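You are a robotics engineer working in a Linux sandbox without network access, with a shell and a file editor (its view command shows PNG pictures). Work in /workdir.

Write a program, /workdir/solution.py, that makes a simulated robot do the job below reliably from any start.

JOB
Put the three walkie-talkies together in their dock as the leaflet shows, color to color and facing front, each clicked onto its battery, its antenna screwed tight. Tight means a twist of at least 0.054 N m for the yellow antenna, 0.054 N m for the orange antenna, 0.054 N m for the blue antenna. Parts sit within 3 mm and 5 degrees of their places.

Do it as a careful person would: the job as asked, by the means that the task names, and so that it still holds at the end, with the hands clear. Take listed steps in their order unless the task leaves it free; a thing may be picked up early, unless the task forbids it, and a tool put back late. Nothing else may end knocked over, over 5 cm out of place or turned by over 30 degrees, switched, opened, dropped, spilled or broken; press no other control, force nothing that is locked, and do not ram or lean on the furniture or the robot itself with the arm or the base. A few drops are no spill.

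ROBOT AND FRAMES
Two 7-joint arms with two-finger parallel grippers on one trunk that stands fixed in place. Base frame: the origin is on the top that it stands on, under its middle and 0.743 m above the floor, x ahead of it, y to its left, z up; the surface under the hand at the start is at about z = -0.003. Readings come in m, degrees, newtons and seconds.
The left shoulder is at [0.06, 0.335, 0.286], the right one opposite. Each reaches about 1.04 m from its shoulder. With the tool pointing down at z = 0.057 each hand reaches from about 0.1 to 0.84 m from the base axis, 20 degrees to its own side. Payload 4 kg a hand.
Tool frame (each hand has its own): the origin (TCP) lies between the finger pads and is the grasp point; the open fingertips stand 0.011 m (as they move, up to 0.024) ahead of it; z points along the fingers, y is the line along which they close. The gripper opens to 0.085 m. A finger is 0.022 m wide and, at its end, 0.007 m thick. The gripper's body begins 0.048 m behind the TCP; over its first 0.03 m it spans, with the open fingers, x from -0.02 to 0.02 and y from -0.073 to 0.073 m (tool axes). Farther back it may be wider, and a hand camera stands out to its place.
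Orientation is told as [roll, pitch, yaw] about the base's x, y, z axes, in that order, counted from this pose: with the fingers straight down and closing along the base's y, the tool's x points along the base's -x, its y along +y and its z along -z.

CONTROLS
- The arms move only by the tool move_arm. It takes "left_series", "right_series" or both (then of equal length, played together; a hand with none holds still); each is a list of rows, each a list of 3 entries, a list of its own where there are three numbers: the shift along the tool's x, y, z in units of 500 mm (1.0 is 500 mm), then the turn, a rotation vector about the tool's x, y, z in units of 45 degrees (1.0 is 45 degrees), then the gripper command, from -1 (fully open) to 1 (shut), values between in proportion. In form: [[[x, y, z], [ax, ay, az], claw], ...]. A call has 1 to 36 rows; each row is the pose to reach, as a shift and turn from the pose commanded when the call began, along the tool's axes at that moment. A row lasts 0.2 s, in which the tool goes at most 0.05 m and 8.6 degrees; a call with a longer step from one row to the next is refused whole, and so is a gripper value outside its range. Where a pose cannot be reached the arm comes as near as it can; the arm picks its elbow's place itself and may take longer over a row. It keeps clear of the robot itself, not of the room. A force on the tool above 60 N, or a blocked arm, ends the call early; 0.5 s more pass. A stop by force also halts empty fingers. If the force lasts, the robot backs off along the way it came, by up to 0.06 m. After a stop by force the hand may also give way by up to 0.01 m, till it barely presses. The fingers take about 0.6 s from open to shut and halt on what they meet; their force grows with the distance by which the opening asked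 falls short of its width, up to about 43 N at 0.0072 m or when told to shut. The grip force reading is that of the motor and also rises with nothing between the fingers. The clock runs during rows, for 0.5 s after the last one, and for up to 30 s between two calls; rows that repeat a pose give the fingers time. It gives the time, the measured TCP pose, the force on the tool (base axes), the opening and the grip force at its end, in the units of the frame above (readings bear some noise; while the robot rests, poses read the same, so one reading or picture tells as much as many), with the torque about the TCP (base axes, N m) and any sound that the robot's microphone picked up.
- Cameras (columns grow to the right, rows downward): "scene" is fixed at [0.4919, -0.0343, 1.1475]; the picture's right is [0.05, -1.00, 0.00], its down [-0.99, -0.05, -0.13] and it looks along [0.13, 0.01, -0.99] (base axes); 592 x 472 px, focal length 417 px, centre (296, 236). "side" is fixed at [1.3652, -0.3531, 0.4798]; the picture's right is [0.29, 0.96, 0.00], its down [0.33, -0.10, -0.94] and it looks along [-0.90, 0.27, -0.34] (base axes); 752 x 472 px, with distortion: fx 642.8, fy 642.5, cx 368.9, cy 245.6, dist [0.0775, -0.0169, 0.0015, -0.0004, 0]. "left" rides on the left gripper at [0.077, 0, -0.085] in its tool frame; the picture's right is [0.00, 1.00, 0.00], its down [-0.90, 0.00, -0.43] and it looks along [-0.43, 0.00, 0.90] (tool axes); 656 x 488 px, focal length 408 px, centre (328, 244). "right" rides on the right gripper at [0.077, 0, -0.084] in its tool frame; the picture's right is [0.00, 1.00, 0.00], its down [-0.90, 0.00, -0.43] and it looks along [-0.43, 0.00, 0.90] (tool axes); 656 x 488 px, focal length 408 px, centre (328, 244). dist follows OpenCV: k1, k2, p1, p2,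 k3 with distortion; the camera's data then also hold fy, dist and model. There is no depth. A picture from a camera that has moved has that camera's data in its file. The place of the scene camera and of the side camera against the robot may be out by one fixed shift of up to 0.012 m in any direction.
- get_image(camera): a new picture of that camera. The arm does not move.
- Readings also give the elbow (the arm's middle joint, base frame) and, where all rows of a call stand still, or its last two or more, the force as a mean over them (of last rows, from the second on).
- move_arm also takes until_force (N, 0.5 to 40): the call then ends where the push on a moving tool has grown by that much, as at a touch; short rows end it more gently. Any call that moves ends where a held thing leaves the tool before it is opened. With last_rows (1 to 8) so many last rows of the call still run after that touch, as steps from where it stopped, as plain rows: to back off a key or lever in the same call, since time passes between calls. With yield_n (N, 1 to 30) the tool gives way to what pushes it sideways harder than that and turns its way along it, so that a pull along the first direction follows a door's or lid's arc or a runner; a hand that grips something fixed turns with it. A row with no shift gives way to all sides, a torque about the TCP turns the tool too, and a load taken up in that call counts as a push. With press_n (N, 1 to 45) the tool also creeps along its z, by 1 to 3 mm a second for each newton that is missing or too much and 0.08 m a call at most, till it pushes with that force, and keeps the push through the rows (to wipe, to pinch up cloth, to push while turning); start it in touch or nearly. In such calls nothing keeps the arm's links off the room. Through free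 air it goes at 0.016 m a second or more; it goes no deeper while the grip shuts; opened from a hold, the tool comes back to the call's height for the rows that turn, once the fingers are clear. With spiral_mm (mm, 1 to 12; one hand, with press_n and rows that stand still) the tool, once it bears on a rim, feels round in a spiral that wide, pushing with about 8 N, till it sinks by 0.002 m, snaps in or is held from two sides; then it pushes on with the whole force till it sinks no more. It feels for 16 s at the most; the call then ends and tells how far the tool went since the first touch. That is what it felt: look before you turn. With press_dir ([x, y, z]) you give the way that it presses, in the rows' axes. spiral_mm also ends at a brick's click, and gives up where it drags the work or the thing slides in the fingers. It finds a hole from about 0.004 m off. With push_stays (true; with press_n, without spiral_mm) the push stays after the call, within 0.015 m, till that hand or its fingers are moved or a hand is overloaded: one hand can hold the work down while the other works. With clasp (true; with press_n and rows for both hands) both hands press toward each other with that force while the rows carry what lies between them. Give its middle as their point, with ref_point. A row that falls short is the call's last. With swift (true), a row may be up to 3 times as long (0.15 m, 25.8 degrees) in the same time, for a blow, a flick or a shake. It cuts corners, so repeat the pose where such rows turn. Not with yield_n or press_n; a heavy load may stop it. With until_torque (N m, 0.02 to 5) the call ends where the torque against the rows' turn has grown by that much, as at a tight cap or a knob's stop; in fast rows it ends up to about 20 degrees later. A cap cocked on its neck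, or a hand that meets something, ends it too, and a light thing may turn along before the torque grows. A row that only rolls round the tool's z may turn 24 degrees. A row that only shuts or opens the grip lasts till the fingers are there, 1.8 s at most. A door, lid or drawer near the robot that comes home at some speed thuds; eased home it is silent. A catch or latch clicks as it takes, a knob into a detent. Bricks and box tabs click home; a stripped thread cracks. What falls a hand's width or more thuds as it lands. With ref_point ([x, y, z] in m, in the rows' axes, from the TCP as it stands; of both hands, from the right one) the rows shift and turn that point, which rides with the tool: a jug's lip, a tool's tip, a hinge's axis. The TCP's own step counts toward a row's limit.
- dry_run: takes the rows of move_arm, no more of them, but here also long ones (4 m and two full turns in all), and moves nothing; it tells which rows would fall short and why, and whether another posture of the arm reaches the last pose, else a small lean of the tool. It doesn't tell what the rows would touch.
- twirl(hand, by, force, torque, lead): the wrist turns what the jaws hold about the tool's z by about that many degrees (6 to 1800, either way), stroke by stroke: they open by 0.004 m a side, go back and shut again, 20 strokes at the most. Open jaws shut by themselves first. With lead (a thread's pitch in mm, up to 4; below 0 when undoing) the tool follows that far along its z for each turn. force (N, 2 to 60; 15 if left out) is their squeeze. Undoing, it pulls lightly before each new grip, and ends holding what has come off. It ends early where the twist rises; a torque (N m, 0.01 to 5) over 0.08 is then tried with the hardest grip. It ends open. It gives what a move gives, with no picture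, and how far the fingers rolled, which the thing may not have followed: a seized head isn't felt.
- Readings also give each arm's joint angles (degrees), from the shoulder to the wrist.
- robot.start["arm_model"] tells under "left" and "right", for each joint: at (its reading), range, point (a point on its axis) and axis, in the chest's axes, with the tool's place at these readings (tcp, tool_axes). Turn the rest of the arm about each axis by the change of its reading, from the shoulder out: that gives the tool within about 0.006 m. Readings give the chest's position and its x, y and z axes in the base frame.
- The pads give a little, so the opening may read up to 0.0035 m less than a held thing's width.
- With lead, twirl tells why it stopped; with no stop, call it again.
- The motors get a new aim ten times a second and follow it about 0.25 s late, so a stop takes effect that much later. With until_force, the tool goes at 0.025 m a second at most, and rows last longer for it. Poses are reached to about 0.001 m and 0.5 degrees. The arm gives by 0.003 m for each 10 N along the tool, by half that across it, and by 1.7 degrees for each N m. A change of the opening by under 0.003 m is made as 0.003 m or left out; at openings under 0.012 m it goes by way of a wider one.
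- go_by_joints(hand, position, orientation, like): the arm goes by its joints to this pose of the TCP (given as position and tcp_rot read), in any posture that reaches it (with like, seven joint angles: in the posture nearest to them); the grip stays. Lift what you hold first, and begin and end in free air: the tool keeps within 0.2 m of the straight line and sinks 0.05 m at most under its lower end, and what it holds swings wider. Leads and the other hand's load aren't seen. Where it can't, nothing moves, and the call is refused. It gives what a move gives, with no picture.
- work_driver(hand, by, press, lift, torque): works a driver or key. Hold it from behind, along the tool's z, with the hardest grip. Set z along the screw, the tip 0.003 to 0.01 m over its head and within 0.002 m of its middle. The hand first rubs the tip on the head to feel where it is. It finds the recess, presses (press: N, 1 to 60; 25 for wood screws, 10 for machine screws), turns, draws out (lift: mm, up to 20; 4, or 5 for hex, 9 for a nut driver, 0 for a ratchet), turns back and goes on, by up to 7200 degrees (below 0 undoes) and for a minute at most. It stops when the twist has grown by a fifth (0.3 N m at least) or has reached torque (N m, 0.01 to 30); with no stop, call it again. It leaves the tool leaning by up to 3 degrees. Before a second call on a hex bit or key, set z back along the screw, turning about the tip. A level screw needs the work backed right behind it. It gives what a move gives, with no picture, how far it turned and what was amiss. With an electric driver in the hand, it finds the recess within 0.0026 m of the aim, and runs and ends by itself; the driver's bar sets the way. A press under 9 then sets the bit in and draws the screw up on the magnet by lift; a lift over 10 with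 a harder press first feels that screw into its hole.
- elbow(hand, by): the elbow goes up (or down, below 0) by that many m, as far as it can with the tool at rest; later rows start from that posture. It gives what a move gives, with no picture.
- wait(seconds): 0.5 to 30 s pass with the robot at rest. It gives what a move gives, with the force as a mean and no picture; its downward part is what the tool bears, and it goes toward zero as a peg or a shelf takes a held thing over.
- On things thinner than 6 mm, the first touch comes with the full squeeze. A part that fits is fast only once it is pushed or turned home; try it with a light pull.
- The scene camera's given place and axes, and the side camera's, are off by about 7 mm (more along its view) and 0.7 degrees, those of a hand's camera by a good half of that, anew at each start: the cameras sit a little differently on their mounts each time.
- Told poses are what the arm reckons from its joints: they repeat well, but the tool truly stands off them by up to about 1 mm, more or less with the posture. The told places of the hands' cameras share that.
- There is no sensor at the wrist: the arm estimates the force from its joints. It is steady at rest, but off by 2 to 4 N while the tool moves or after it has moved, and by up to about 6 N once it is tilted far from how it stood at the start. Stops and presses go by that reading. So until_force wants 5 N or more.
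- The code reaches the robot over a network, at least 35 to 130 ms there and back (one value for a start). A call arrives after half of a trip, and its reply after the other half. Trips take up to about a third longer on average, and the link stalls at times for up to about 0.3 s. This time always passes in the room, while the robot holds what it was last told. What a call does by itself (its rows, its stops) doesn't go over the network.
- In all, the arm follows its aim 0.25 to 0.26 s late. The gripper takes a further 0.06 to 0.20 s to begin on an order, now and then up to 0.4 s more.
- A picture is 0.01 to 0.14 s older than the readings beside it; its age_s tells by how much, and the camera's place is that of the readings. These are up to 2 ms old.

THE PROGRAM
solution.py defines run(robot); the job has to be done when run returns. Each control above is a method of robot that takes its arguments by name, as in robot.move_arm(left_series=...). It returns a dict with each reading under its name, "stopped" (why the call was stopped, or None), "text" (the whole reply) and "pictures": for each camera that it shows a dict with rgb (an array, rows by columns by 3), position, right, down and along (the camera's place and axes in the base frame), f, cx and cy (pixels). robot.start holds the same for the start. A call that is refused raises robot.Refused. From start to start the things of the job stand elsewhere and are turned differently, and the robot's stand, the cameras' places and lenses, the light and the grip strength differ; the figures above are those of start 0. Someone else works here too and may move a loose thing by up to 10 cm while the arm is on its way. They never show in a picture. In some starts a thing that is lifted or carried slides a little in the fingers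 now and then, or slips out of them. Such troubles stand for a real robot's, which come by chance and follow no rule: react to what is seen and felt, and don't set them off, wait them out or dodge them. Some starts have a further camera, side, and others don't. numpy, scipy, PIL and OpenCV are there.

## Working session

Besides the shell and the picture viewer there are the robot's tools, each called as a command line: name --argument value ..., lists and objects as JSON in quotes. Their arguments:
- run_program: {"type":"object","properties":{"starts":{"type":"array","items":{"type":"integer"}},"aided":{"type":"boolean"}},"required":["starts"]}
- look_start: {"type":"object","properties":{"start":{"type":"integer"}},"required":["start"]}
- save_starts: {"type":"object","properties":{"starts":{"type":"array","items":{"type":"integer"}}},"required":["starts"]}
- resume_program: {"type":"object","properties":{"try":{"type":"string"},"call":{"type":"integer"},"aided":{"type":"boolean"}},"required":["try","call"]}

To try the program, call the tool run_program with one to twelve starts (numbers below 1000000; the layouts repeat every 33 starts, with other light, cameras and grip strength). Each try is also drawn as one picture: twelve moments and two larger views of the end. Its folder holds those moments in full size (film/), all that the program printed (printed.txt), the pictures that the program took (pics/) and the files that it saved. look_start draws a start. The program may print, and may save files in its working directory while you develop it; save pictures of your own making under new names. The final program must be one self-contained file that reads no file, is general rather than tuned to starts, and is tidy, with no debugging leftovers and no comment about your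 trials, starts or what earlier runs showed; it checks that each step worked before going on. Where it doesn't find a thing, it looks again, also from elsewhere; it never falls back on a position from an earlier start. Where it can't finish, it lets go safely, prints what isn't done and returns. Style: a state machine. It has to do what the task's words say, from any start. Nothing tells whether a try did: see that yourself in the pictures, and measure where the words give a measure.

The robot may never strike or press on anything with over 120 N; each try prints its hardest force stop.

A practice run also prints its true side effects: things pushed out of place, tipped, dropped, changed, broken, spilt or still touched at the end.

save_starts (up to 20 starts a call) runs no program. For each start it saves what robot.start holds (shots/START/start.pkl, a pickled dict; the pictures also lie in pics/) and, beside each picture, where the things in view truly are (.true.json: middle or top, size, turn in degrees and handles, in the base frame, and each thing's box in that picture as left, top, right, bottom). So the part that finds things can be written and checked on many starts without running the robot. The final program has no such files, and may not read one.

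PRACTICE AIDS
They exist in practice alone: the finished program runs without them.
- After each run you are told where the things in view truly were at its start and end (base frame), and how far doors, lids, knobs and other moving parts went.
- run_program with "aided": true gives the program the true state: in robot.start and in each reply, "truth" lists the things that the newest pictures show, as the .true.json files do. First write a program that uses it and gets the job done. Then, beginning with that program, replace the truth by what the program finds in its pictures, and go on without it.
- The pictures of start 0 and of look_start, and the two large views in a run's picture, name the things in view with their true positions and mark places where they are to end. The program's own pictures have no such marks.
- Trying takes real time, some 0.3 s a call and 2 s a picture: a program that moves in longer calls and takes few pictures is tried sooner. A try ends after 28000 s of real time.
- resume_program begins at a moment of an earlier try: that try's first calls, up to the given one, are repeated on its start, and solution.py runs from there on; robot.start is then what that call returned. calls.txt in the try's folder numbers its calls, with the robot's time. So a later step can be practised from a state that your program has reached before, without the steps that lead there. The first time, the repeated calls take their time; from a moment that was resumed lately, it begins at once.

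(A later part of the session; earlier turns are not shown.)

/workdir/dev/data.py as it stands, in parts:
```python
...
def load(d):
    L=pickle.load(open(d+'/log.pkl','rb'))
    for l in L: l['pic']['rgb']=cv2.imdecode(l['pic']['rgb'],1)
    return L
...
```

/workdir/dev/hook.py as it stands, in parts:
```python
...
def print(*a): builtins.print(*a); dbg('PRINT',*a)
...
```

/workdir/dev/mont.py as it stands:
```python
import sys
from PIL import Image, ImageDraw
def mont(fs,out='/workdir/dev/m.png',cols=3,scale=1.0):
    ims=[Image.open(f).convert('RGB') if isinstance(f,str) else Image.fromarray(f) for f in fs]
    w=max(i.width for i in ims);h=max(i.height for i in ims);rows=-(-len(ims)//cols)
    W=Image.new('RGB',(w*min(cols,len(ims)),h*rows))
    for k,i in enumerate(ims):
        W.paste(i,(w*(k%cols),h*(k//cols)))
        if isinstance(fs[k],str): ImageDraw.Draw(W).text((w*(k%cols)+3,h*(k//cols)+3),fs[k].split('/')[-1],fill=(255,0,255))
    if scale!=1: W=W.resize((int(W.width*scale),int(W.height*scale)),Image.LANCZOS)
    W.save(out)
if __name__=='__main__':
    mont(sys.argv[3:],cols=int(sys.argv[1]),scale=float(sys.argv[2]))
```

run_program --starts '[323,324,325,326,327,328,329,330,331,332,333,334]' --aided false

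```text
start 323: the program ran to its end; ended at 817 s after 473 calls; force stops 0; side effects: none; picture: runs/034_start323/film.png
truly, at the start (base frame, m): yellow battery middle [0.521, -0.12, 0.03], turned 137.0 degrees; orange battery middle [0.463, -0.182, 0.03], turned 137.0 degrees; blue battery middle [0.579, -0.058, 0.03], turned 137.0 degrees; yellow walkie-talkie middle [0.138, 0.142, 0.043], turned 137.0 degrees; yellow antenna middle [0.638, -0.112, 0.034], turned 137.0 degrees; orange walkie-talkie middle [0.162, 0.221, 0.013], turned -73.0 degrees; orange antenna middle [0.58, -0.174, 0.034], turned 137.0 degrees; blue walkie-talkie middle [0.232, 0.262, 0.013], turned 10.0 degrees; blue antenna middle [0.522, -0.237, 0.034], turned 137.0 degrees; walkie-talkie leaflet middle [0.414, -0.448, 0.125], turned 148.0 degrees; walkie-talkie dock middle [0.321, -0.018, 0.014], turned 138.0 degrees; battery tray middle [0.547, -0.144, 0.001], turned 137.0 degrees; walkie-talkie tray middle [0.174, 0.224, -0.001], turned 137.0 degrees
truly, at the end (base frame, m): yellow battery middle [0.386, -0.077, 0.04], turned 137.0 degrees; orange battery middle [0.321, -0.018, 0.04], turned 137.0 degrees; blue battery middle [0.256, 0.04, 0.04], turned 137.0 degrees; yellow walkie-talkie middle [0.386, -0.077, 0.111], turned 137.0 degrees; yellow antenna middle [0.397, -0.087, 0.185], turned -56.0 degrees; orange walkie-talkie middle [0.321, -0.018, 0.111], turned 137.0 degrees; orange antenna middle [0.332, -0.029, 0.185], turned -106.0 degrees; blue walkie-talkie middle [0.256, 0.04, 0.111], turned 137.0 degrees; blue antenna middle [0.267, 0.03, 0.185], turned -97.0 degrees; walkie-talkie leaflet middle [0.414, -0.448, 0.125], turned 148.0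 degrees
insert: the yellow radio slipped out of the grasp
The blue antenna holds a twist of 0.12 N m.
The orange antenna holds a twist of 0.12 N m.
pick: the yellow antenna is not quite where it was
The yellow antenna holds a twist of 0.11 N m.
All three walkie-talkies are assembled.

start 324: the program ran to its end; ended at 752 s after 425 calls; force stops 0; side effects: none; picture: runs/034_start324/film.png
truly, at the start (base frame, m): yellow battery middle [0.589, -0.112, 0.03], turned -42.0 degrees; orange battery middle [0.512, -0.118, 0.03], turned 90.0 degrees; blue battery middle [0.682, -0.12, 0.03], turned 90.0 degrees; yellow walkie-talkie middle [0.441, 0.408, 0.043], turned 108.0 degrees; yellow antenna middle [0.682, -0.2, 0.035], turned 90.0 degrees; orange walkie-talkie middle [0.523, 0.481, 0.013], turned 14.0 degrees; orange antenna middle [0.597, -0.199, 0.035], turned 90.0 degrees; blue walkie-talkie middle [0.602, 0.462, 0.043], turned 108.0 degrees; blue antenna middle [0.512, -0.198, 0.035], turned 90.0 degrees; walkie-talkie leaflet middle [0.249, -0.199, 0.126], turned 104.0 degrees; battery tray middle [0.597, -0.154, 0.001], turned 90.0 degrees; walkie-talkie dock middle [0.497, 0.162, 0.014], turned 95.0 degrees
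truly, at the end (base frame, m): yellow battery middle [0.504, 0.074, 0.04], turned 94.0 degrees; orange battery middle [0.496, 0.162, 0.04], turned 94.0 degrees; blue battery middle [0.489, 0.249, 0.04], turned 94.0 degrees; yellow walkie-talkie middle [0.504, 0.074, 0.111], turned 94.0 degrees; yellow antenna middle [0.505, 0.059, 0.185], turned 111.0 degrees; orange walkie-talkie middle [0.496, 0.162, 0.111], turned 94.0 degrees; orange antenna middle [0.497, 0.147, 0.185], turned 103.0 degrees; blue walkie-talkie middle [0.489, 0.249, 0.111], turned 94.0 degrees; blue antenna middle [0.49, 0.234, 0.185], turned 143.0 degrees
insert: the blue radio slipped out of the grasp
The blue antenna holds a twist of 0.24 N m.
The yellow antenna holds a twist of 0.21 N m.
The orange antenna holds a twist of 0.17 N m.
All three walkie-talkies are assembled.

start 325: the program ran to its end; ended at 717 s after 421 calls; force stops 0; side effects: none; picture: runs/034_start325/film.png
truly, at the start (base frame, m): yellow battery middle [0.666, -0.16, 0.033], turned 129.0 degrees; orange battery middle [0.592, -0.199, 0.033], turned 46.0 degrees; blue battery middle [0.732, -0.106, 0.033], turned 129.0 degrees; yellow walkie-talkie middle [0.222, 0.187, 0.046], turned 129.0 degrees; yellow antenna middle [0.783, -0.168, 0.038], turned 129.0 degrees; orange walkie-talkie middle [0.25, 0.288, 0.046], turned 129.0 degrees; orange antenna middle [0.717, -0.222, 0.038], turned 129.0 degrees; blue walkie-talkie middle [0.354, 0.295, 0.046], turned 129.0 degrees; blue antenna middle [0.651, -0.275, 0.038], turned 129.0 degrees; walkie-talkie dock middle [0.434, 0.004, 0.017], turned 132.0 degrees; walkie-talkie leaflet middle [0.507, -0.414, 0.129], turned 134.0 degrees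; walkie-talkie tray middle [0.269, 0.265, 0.002], turned 129.0 degrees; battery tray middle [0.688, -0.187, 0.004], turned 129.0 degrees
truly, at the end (base frame, m): yellow battery middle [0.493, -0.061, 0.043], turned 131.0 degrees; orange battery middle [0.434, 0.004, 0.043], turned 131.0 degrees; blue battery middle [0.375, 0.069, 0.043], turned 132.0 degrees; yellow walkie-talkie middle [0.493, -0.061, 0.114], turned 131.0 degrees; yellow antenna middle [0.503, -0.072, 0.188], turned -165.0 degrees; orange walkie-talkie middle [0.434, 0.004, 0.114], turned 131.0 degrees; orange antenna middle [0.443, -0.007, 0.188], turned -55.0 degrees; blue walkie-talkie middle [0.375, 0.069, 0.114], turned 132.0 degrees; blue antenna middle [0.385, 0.058, 0.188], turned -47.0 degrees
The blue antenna holds a twist of 0.18 N m.
The orange antenna holds a twist of 0.14 N m.
The yellow antenna holds a twist of 0.14 N m.
All three walkie-talkies are assembled.

start 326: the program ran to its end; ended at 782 s after 439 calls; force stops 0; side effects: none; picture: runs/034_start326/film.png
truly, at the start (base frame, m): yellow battery middle [0.563, -0.057, 0.035], turned 88.0 degrees; orange battery middle [0.478, -0.054, 0.035], turned 88.0 degrees; blue battery middle [0.648, -0.059, 0.035], turned 88.0 degrees; yellow walkie-talkie middle [0.415, 0.481, 0.048], turned 92.0 degrees; yellow antenna middle [0.646, -0.139, 0.039], turned 88.0 degrees; orange walkie-talkie middle [0.482, 0.537, 0.018], turned -60.0 degrees; orange antenna middle [0.561, -0.137, 0.039], turned 88.0 degrees; blue walkie-talkie middle [0.584, 0.489, 0.048], turned 92.0 degrees; blue antenna middle [0.476, -0.134, 0.039], turned 88.0 degrees; walkie-talkie dock middle [0.465, 0.219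, 0.019], turned 94.0 degrees; walkie-talkie leaflet middle [0.225, -0.06, 0.13], turned 98.0 degrees; battery tray middle [0.562, -0.092, 0.006], turned 88.0 degrees
truly, at the end (base frame, m): yellow battery middle [0.471, 0.132, 0.045], turned 93.0 degrees; orange battery middle [0.465, 0.219, 0.045], turned 93.0 degrees; blue battery middle [0.458, 0.307, 0.045], turned 93.0 degrees; yellow walkie-talkie middle [0.471, 0.132, 0.116], turned 93.0 degrees; yellow antenna middle [0.472, 0.117, 0.19], turned 114.0 degrees; orange walkie-talkie middle [0.465, 0.219, 0.116], turned 93.0 degrees; orange antenna middle [0.465, 0.204, 0.19], turned 142.0 degrees; blue walkie-talkie middle [0.458, 0.307, 0.116], turned 93.0 degrees; blue antenna middle [0.459, 0.292, 0.19], turned 151.0 degrees
insert: the blue battery slipped out of the grasp
The blue antenna holds a twist of 0.17 N m.
The orange antenna holds a twist of 0.19 N m.
The yellow antenna holds a twist of 0.16 N m.
All three walkie-talkies are assembled.

start 327: the program ran to its end; ended at 878 s after 481 calls; force stops 0; side effects: none; picture: runs/034_start327/film.png
truly, at the start (base frame, m): yellow battery middle [0.552, -0.04, 0.037], turned -174.0 degrees; orange battery middle [0.475, -0.023, 0.037], turned 89.0 degrees; blue battery middle [0.645, -0.025, 0.037], turned 89.0 degrees; yellow walkie-talkie middle [0.49, 0.515, 0.02], turned 126.0 degrees; yellow antenna middle [0.644, -0.105, 0.041], turned 89.0 degrees; orange walkie-talkie middle [0.579, 0.532, 0.02], turned 19.0 degrees; orange antenna middle [0.559, -0.104, 0.041], turned 89.0 degrees; blue walkie-talkie middle [0.646, 0.508, 0.05], turned 94.0 degrees; blue antenna middle [0.474, -0.103, 0.041],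 turned 89.0 degrees; walkie-talkie dock middle [0.491, 0.203, 0.021], turned 90.0 degrees; walkie-talkie leaflet middle [0.275, -0.046, 0.132], turned 82.0 degrees; battery tray middle [0.56, -0.059, 0.008], turned 89.0 degrees; walkie-talkie tray middle [0.559, 0.532, 0.006], turned 94.0 degrees
truly, at the end (base frame, m): yellow battery middle [0.49, 0.115, 0.047], turned 89.0 degrees; orange battery middle [0.49, 0.202, 0.047], turned 89.0 degrees; blue battery middle [0.491, 0.29, 0.047], turned 89.0 degrees; yellow walkie-talkie middle [0.49, 0.115, 0.118], turned 89.0 degrees; yellow antenna middle [0.49, 0.1, 0.192], turned 138.0 degrees; orange walkie-talkie middle [0.49, 0.202, 0.118], turned 89.0 degrees; orange antenna middle [0.49, 0.187, 0.192], turned -91.0 degrees; blue walkie-talkie middle [0.491, 0.29, 0.118], turned 89.0 degrees; blue antenna middle [0.49, 0.275, 0.192], turned -176.0 degrees
insert: the blue battery slipped out of the grasp
insert: the blue antenna slipped out of the grasp
The orange antenna holds a twist of 0.12 N m.
The yellow antenna holds a twist of 0.22 N m.
The blue antenna holds a twist of 0.12 N m.
All three walkie-talkies are assembled.

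start 328: the program ran to its end; ended at 765 s after 429 calls; force stops 0; side effects: none; picture: runs/034_start328/film.png
truly, at the start (base frame, m): yellow battery middle [0.626, -0.247, 0.035], turned 125.0 degrees; orange battery middle [0.557, -0.296, 0.035], turned 125.0 degrees; blue battery middle [0.695, -0.197, 0.035], turned 125.0 degrees; yellow walkie-talkie middle [0.223, 0.096, 0.048], turned 132.0 degrees; yellow antenna middle [0.741, -0.263, 0.04], turned 125.0 degrees; orange walkie-talkie middle [0.251, 0.18, 0.018], turned 22.0 degrees; orange antenna middle [0.672, -0.312, 0.04], turned 125.0 degrees; blue walkie-talkie middle [0.331, 0.225, 0.018], turned 98.0 degrees; blue antenna middle [0.603, -0.361, 0.04], turned 125.0 degrees; walkie-talkie leaflet middle [0.356, -0.49, 0.131], turned 137.0 degrees; walkie-talkie dock middle [0.396, -0.067, 0.019], turned 131.0 degrees; walkie-talkie tray middle [0.267, 0.175, 0.004], turned 132.0 degrees
truly, at the end (base frame, m): yellow battery middle [0.453, -0.134, 0.045], turned 129.0 degrees; orange battery middle [0.396, -0.067, 0.045], turned 129.0 degrees; blue battery middle [0.338, 0.0, 0.045], turned 129.0 degrees; yellow walkie-talkie middle [0.453, -0.134, 0.117], turned 129.0 degrees; yellow antenna middle [0.462, -0.145, 0.19], turned -145.0 degrees; orange walkie-talkie middle [0.396, -0.067, 0.117], turned 129.0 degrees; orange antenna middle [0.405, -0.078, 0.19], turned -125.0 degrees; blue walkie-talkie middle [0.338, 0.0, 0.117], turned 129.0 degrees; blue antenna middle [0.348, -0.011, 0.19], turned -114.0 degrees; walkie-talkie leaflet middle [0.356, -0.49, 0.131], turned 137.0 degrees
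The blue antenna holds a twist of 0.16 N m.
The orange antenna holds a twist of 0.12 N m.
The yellow antenna holds a twist of 0.19 N m.
All three walkie-talkies are assembled.

start 329: the program ran to its end; ended at 837 s after 477 calls; force stops 0; side effects: none; picture: runs/034_start329/film.png
truly, at the start (base frame, m): yellow battery middle [0.275, -0.185, 0.032], turned 15.0 degrees; orange battery middle [0.224, -0.1, 0.032], turned -112.0 degrees; blue battery middle [0.274, -0.253, 0.032], turned 128.0 degrees; yellow walkie-talkie middle [0.84, 0.023, 0.015], turned -84.0 degrees; yellow antenna middle [0.219, -0.287, 0.036], turned 15.0 degrees; orange walkie-talkie middle [0.883, -0.082, 0.015], turned 84.0 degrees; orange antenna middle [0.197, -0.205, 0.036], turned 15.0 degrees; blue walkie-talkie middle [0.835, -0.16, 0.045], turned -1.0 degrees; blue antenna middle [0.175, -0.123, 0.036], turned 15.0 degrees; walkie-talkie dock middle [0.529, -0.11, 0.016], turned 6.0 degrees; walkie-talkie leaflet middle [0.309, 0.141, 0.127], turned 19.0 degrees
truly, at the end (base frame, m): yellow battery middle [0.441, -0.12, 0.042], turned 5.0 degrees; orange battery middle [0.529, -0.11, 0.042], turned 5.0 degrees; blue battery middle [0.616, -0.1, 0.042], turned 6.0 degrees; yellow walkie-talkie middle [0.441, -0.12, 0.113], turned 6.0 degrees; yellow antenna middle [0.426, -0.121, 0.187], turned 121.0 degrees; orange walkie-talkie middle [0.529, -0.11, 0.113], turned 5.0 degrees; orange antenna middle [0.514, -0.111, 0.187], turned 41.0 degrees; blue walkie-talkie middle [0.616, -0.1, 0.113], turned 6.0 degrees; blue antenna middle [0.601, -0.101, 0.187], turned 161.0 degrees
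pick: the fingers met something on their way to the orange radio
pick: the orange radio is no longer there
pick: the yellow antenna is not quite where it was
The yellow antenna holds a twist of 0.17 N m.
The orange antenna holds a twist of 0.13 N m.
The blue antenna holds a twist of 0.21 N m.
All three walkie-talkies are assembled.

start 330: the program ran to its end; ended at 804 s after 450 calls; force stops 0; side effects: none; picture: runs/034_start330/film.png
truly, at the start (base frame, m): yellow battery middle [0.6, -0.092, 0.033], turned 133.0 degrees; orange battery middle [0.537, -0.149, 0.033], turned 133.0 degrees; blue battery middle [0.673, -0.061, 0.033], turned -50.0 degrees; yellow walkie-talkie middle [0.199, 0.109, 0.016], turned -125.0 degrees; yellow antenna middle [0.716, -0.093, 0.038], turned 133.0 degrees; orange walkie-talkie middle [0.201, 0.208, 0.016], turned 60.0 degrees; orange antenna middle [0.654, -0.15, 0.038], turned 133.0 degrees; blue walkie-talkie middle [0.287, 0.266, 0.046], turned 146.0 degrees; blue antenna middle [0.591, -0.208, 0.038], turned 133.0 degrees; walkie-talkie leaflet middle [0.471, -0.409, 0.129], turned 128.0 degrees; walkie-talkie dock middle [0.402, 0.023, 0.017], turned 136.0 degrees; walkie-talkie tray middle [0.214, 0.213, 0.002], turned 146.0 degrees; battery tray middle [0.623, -0.117, 0.004], turned 133.0 degrees
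truly, at the end (base frame, m): yellow battery middle [0.466, -0.038, 0.043], turned 135.0 degrees; orange battery middle [0.403, 0.023, 0.043], turned 135.0 degrees; blue battery middle [0.339, 0.083, 0.043], turned 135.0 degrees; yellow walkie-talkie middle [0.466, -0.038, 0.115], turned 135.0 degrees; yellow antenna middle [0.477, -0.049, 0.188], turned -142.0 degrees; orange walkie-talkie middle [0.403, 0.023, 0.115], turned 135.0 degrees; orange antenna middle [0.413, 0.012, 0.188], turned -50.0 degrees; blue walkie-talkie middle [0.339, 0.083, 0.115], turned 135.0 degrees; blue antenna middle [0.35, 0.073, 0.188], turned -42.0 degrees
The blue antenna holds a twist of 0.15 N m.
The orange antenna holds a twist of 0.18 N m.
The yellow antenna holds a twist of 0.20 N m.
All three walkie-talkies are assembled.

start 331: the program ran to its end; ended at 733 s after 427 calls; force stops 0; side effects: none; picture: runs/034_start331/film.png
truly, at the start (base frame, m): yellow battery middle [0.591, -0.18, 0.032], turned 139.0 degrees; orange battery middle [0.531, -0.225, 0.032], turned 86.0 degrees; blue battery middle [0.646, -0.115, 0.032], turned 139.0 degrees; yellow walkie-talkie middle [0.217, 0.136, 0.045], turned 128.0 degrees; yellow antenna middle [0.707, -0.167, 0.036], turned 139.0 degrees; orange walkie-talkie middle [0.247, 0.213, 0.015], turned 139.0 degrees; orange antenna middle [0.652, -0.232, 0.036], turned 139.0 degrees; blue walkie-talkie middle [0.35, 0.241, 0.045], turned 128.0 degrees; blue antenna middle [0.596, -0.297, 0.036], turned 139.0 degrees; walkie-talkie leaflet middle [0.355, -0.5, 0.127], turned 141.0 degrees; walkie-talkie dock middle [0.397, -0.055, 0.016], turned 131.0 degrees; battery tray middle [0.618, -0.203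, 0.003], turned 139.0 degrees; walkie-talkie tray middle [0.265, 0.212, 0.001], turned 128.0 degrees
truly, at the end (base frame, m): yellow battery middle [0.455, -0.121, 0.042], turned 130.0 degrees; orange battery middle [0.397, -0.055, 0.042], turned 130.0 degrees; blue battery middle [0.339, 0.011, 0.042], turned 130.0 degrees; yellow walkie-talkie middle [0.455, -0.121, 0.113], turned 130.0 degrees; yellow antenna middle [0.465, -0.132, 0.187], turned -70.0 degrees; orange walkie-talkie middle [0.397, -0.055, 0.113], turned 130.0 degrees; orange antenna middle [0.407, -0.066, 0.187], turned -111.0 degrees; blue walkie-talkie middle [0.339, 0.011, 0.113], turned 130.0 degrees; blue antenna middle [0.348, 0.0, 0.187], turned -100.0 degrees; walkie-talkie leaflet middle [0.355, -0.5, 0.127], turned 141.0 degrees
The blue antenna holds a twist of 0.23 N m.
The orange antenna holds a twist of 0.19 N m.
The yellow antenna holds a twist of 0.13 N m.
All three walkie-talkies are assembled.

start 332: the program ran to its end; ended at 740 s after 419 calls; force stops 0; side effects: none; picture: runs/034_start332/film.png
truly, at the start (base frame, m): yellow battery middle [0.567, -0.058, 0.033], turned 91.0 degrees; orange battery middle [0.482, -0.059, 0.033], turned 91.0 degrees; blue battery middle [0.665, -0.072, 0.033], turned -150.0 degrees; yellow walkie-talkie middle [0.475, 0.546, 0.016], turned 91.0 degrees; yellow antenna middle [0.654, -0.137, 0.037], turned 91.0 degrees; orange walkie-talkie middle [0.552, 0.56, 0.046], turned 76.0 degrees; orange antenna middle [0.569, -0.138, 0.037], turned 91.0 degrees; blue walkie-talkie middle [0.619, 0.48, 0.046], turned 76.0 degrees; blue antenna middle [0.484, -0.139, 0.037], turned 91.0 degrees; walkie-talkie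 dock middle [0.492, 0.195, 0.017], turned 89.0 degrees; walkie-talkie leaflet middle [0.23, -0.046, 0.128], turned 84.0 degrees; battery tray middle [0.568, -0.093, 0.004], turned 91.0 degrees
truly, at the end (base frame, m): yellow battery middle [0.491, 0.107, 0.043], turned 88.0 degrees; orange battery middle [0.493, 0.195, 0.043], turned 88.0 degrees; blue battery middle [0.494, 0.283, 0.043], turned 88.0 degrees; yellow walkie-talkie middle [0.491, 0.107, 0.114], turned 88.0 degrees; yellow antenna middle [0.49, 0.092, 0.188], turned -151.0 degrees; orange walkie-talkie middle [0.493, 0.195, 0.114], turned 88.0 degrees; orange antenna middle [0.492, 0.18, 0.188], turned 107.0 degrees; blue walkie-talkie middle [0.494, 0.283, 0.114], turned 88.0 degrees; blue antenna middle [0.493, 0.268, 0.188], turned 149.0 degrees
The blue antenna holds a twist of 0.16 N m.
The orange antenna holds a twist of 0.17 N m.
The yellow antenna holds a twist of 0.19 N m.
All three walkie-talkies are assembled.

start 333: the program ran to its end; ended at 783 s after 454 calls; force stops 0; side effects: none; picture: runs/034_start333/film.png
truly, at the start (base frame, m): yellow battery middle [0.647, -0.181, 0.034], turned 128.0 degrees; orange battery middle [0.586, -0.23, 0.034], turned 122.0 degrees; blue battery middle [0.706, -0.136, 0.034], turned -146.0 degrees; yellow walkie-talkie middle [0.267, 0.117, 0.017], turned 134.0 degrees; yellow antenna middle [0.773, -0.207, 0.039], turned 122.0 degrees; orange walkie-talkie middle [0.292, 0.215, 0.017], turned 27.0 degrees; orange antenna middle [0.701, -0.252, 0.039], turned 122.0 degrees; blue walkie-talkie middle [0.377, 0.245, 0.047], turned 133.0 degrees; blue antenna middle [0.629, -0.298, 0.039], turned 122.0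 degrees; walkie-talkie leaflet middle [0.431, -0.448, 0.13], turned 122.0 degrees; walkie-talkie dock middle [0.445, -0.044, 0.018], turned 133.0 degrees; battery tray middle [0.677, -0.214, 0.005], turned 122.0 degrees; walkie-talkie tray middle [0.294, 0.209, 0.003], turned 133.0 degrees
truly, at the end (base frame, m): yellow battery middle [0.505, -0.108, 0.044], turned 132.0 degrees; orange battery middle [0.445, -0.044, 0.044], turned 132.0 degrees; blue battery middle [0.385, 0.021, 0.044], turned 132.0 degrees; yellow walkie-talkie middle [0.505, -0.108, 0.115], turned 132.0 degrees; yellow antenna middle [0.515, -0.119, 0.189], turned 164.0 degrees; orange walkie-talkie middle [0.445, -0.044, 0.115], turned 132.0 degrees; orange antenna middle [0.455, -0.055, 0.189], turned -136.0 degrees; blue walkie-talkie middle [0.385, 0.021, 0.115], turned 132.0 degrees; blue antenna middle [0.395, 0.01, 0.189], turned -127.0 degrees; walkie-talkie leaflet middle [0.431, -0.448, 0.13], turned 122.0 degrees
The blue antenna holds a twist of 0.10 N m.
The orange antenna holds a twist of 0.12 N m.
The yellow antenna holds a twist of 0.13 N m.
All three walkie-talkies are assembled.

start 334: the program ran to its end; ended at 698 s after 404 calls; force stops 0; side effects: none; picture: runs/034_start334/film.png
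truly, at the start (base frame, m): yellow battery middle [0.627, -0.223, 0.034], turned 133.0 degrees; orange battery middle [0.565, -0.281, 0.034], turned 133.0 degrees; blue battery middle [0.674, -0.158, 0.034], turned 123.0 degrees; yellow walkie-talkie middle [0.211, 0.136, 0.047], turned 132.0 degrees; yellow antenna middle [0.744, -0.223, 0.039], turned 133.0 degrees; orange walkie-talkie middle [0.234, 0.237, 0.047], turned 132.0 degrees; orange antenna middle [0.682, -0.281, 0.039], turned 133.0 degrees; blue walkie-talkie middle [0.337, 0.25, 0.047], turned 132.0 degrees; blue antenna middle [0.62, -0.339, 0.039], turned 133.0 degrees; walkie-talkie leaflet middle [0.438, -0.473, 0.13], turned 123.0 degrees; walkie-talkie dock middle [0.405, -0.076, 0.018], turned 132.0 degrees; battery tray middle [0.651, -0.248, 0.005], turned 133.0 degrees
truly, at the end (base frame, m): yellow battery middle [0.464, -0.141, 0.044], turned 131.0 degrees; orange battery middle [0.405, -0.076, 0.044], turned 131.0 degrees; blue battery middle [0.346, -0.01, 0.044], turned 131.0 degrees; yellow walkie-talkie middle [0.464, -0.141, 0.115], turned 131.0 degrees; yellow antenna middle [0.473, -0.152, 0.189], turned -159.0 degrees; orange walkie-talkie middle [0.405, -0.076, 0.115], turned 131.0 degrees; orange antenna middle [0.415, -0.087, 0.189], turned -125.0 degrees; blue walkie-talkie middle [0.346, -0.01, 0.115], turned 131.0 degrees; blue antenna middle [0.356, -0.021, 0.189], turned -26.0 degrees; walkie-talkie leaflet middle [0.438, -0.473, 0.13], turned 123.0 degrees
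The blue antenna holds a twist of 0.17 N m.
The orange antenna holds a twist of 0.13 N m.
The yellow antenna holds a twist of 0.13 N m.
All three walkie-talkies are assembled.
```

View /workdir/runs/034_start327/film.png

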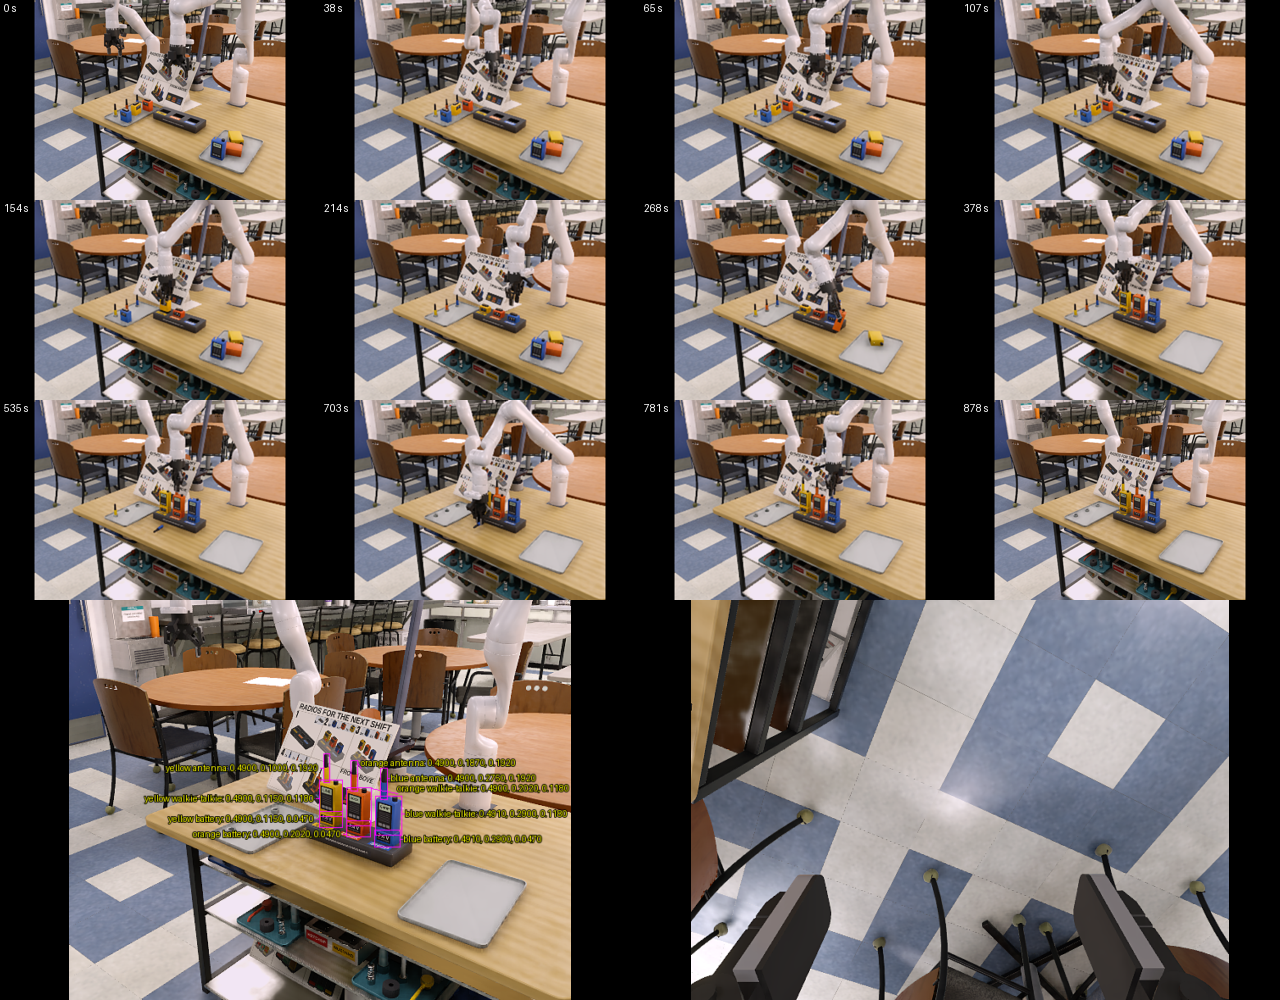

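look_start --start 345

```text
time_s: 0.0
left_position: [0.4533, -0.0759, 0.3599]
left_tcp_rot: [0.0, 0.0, 0.1]
left_contact_force: [0.0, 0.0, 0.0]
left_moment: [0.0, 0.0, 0.0]
left_opening: 0.0852
left_grip_force: 0.1
left_joint angles: [46.6, 37.2, 2.0, 43.8, -1.2, 99.0, 134.8]
left_elbow: [0.2389, 0.1491, 0.6209]
right_position: [0.4653, -0.4635, 0.3296]
right_tcp_rot: [0.0, 0.0, 0.1]
right_contact_force: [0.0, 0.0, 0.0]
right_moment: [0.0, 0.0, 0.0]
right_opening: 0.0852
right_grip_force: 0.1
right_joint angles: [22.1, 22.1, 60.0, 84.7, -19.2, 84.1, -141.9]
right_elbow: [0.2151, -0.2759, 0.673]
chest position: [0.0001, 0.0001, 0.2857]
chest axes: [[1.0, 0.0004, 0.0], [-0.0004, 1.0, 0.0], [0.0, 0.0, 1.0]]
pictures: runs/035_start345/pics/000_scene.png, runs/035_start345/pics/000_right.png, runs/035_start345/pics/000_left.png, runs/035_start345/pics/000_side.png
```

```bash
cd /workdir && python3 dev/mont.py 2 1 runs/035_start345/pics/000_scene.png runs/035_start345/pics/000_side.png; python3 - <<'E'
import json,glob
for f in sorted(glob.glob('/workdir/shots/15/pics/*.true.json')):
    d=json.load(open(f))
    print(f)
    for t in (d if isinstance(d,list) else d.get('things',d)):
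        print('  ',{k:v for k,v in t.items() if k in('name','middle','turn','size')})
E
```

```text
/workdir/shots/15/pics/000_left.true.json
   {'name': 'yellow battery', 'size': [0.054, 0.032, 0.066]}
   {'name': 'orange battery', 'size': [0.054, 0.032, 0.066]}
   {'name': 'blue battery', 'size': [0.054, 0.032, 0.066]}
   {'name': 'yellow walkie-talkie', 'size': [0.054, 0.032, 0.092]}
   {'name': 'yellow antenna', 'size': [0.015, 0.015, 0.075]}
   {'name': 'orange walkie-talkie', 'size': [0.054, 0.032, 0.092]}
   {'name': 'orange antenna', 'size': [0.015, 0.015, 0.075]}
   {'name': 'blue walkie-talkie', 'size': [0.054, 0.032, 0.092]}
   {'name': 'blue antenna', 'size': [0.015, 0.015, 0.075]}
   {'name': 'walkie-talkie leaflet', 'size': [0.42, 0.193, 0.265]}
/workdir/shots/15/pics/000_right.true.json
   {'name': 'yellow battery', 'size': [0.054, 0.032, 0.066]}
   {'name': 'orange battery', 'size': [0.054, 0.032, 0.066]}
   {'name': 'blue battery', 'size': [0.054, 0.032, 0.066]}
   {'name': 'yellow walkie-talkie', 'size': [0.054, 0.032, 0.092]}
   {'name': 'yellow antenna', 'size': [0.015, 0.015, 0.075]}
   {'name': 'orange walkie-talkie', 'size': [0.054, 0.032, 0.092]}
   {'name': 'orange antenna', 'size': [0.015, 0.015, 0.075]}
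   {'name': 'blue walkie-talkie', 'size': [0.054, 0.032, 0.092]}
   {'name': 'blue antenna', 'size': [0.015, 0.015, 0.075]}
   {'name': 'walkie-talkie leaflet', 'size': [0.42, 0.193, 0.265]}
/workdir/shots/15/pics/000_scene.true.json
   {'name': 'yellow battery', 'size': [0.054, 0.032, 0.066]}
   {'name': 'orange battery', 'size': [0.054, 0.032, 0.066]}
   {'name': 'blue battery', 'size': [0.054, 0.032, 0.066]}
   {'name': 'yellow walkie-talkie', 'size': [0.054, 0.032, 0.092]}
   {'name': 'yellow antenna', 'size': [0.015, 0.015, 0.075]}
   {'name': 'orange walkie-talkie', 'size': [0.054, 0.032, 0.092]}
   {'name': 'orange antenna', 'size': [0.015, 0.015, 0.075]}
   {'name': 'blue walkie-talkie', 'size': [0.054, 0.032, 0.092]}
   {'name': 'blue antenna', 'size': [0.015, 0.015, 0.075]}
   {'name': 'walkie-talkie leaflet', 'size': [0.42, 0.193, 0.265]}
/workdir/shots/15/pics/000_side.true.json
   {'name': 'yellow battery', 'size': [0.054, 0.032, 0.066]}
   {'name': 'orange battery', 'size': [0.054, 0.032, 0.066]}
   {'name': 'blue battery', 'size': [0.054, 0.032, 0.066]}
   {'name': 'yellow walkie-talkie', 'size': [0.054, 0.032, 0.092]}
   {'name': 'yellow antenna', 'size': [0.015, 0.015, 0.075]}
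   {'name': 'orange walkie-talkie', 'size': [0.054, 0.032, 0.092]}
   {'name': 'orange antenna', 'size': [0.015, 0.015, 0.075]}
   {'name': 'blue walkie-talkie', 'size': [0.054, 0.032, 0.092]}
   {'name': 'blue antenna', 'size': [0.015, 0.015, 0.075]}
   {'name': 'walkie-talkie leaflet', 'size': [0.42, 0.193, 0.265]}
```

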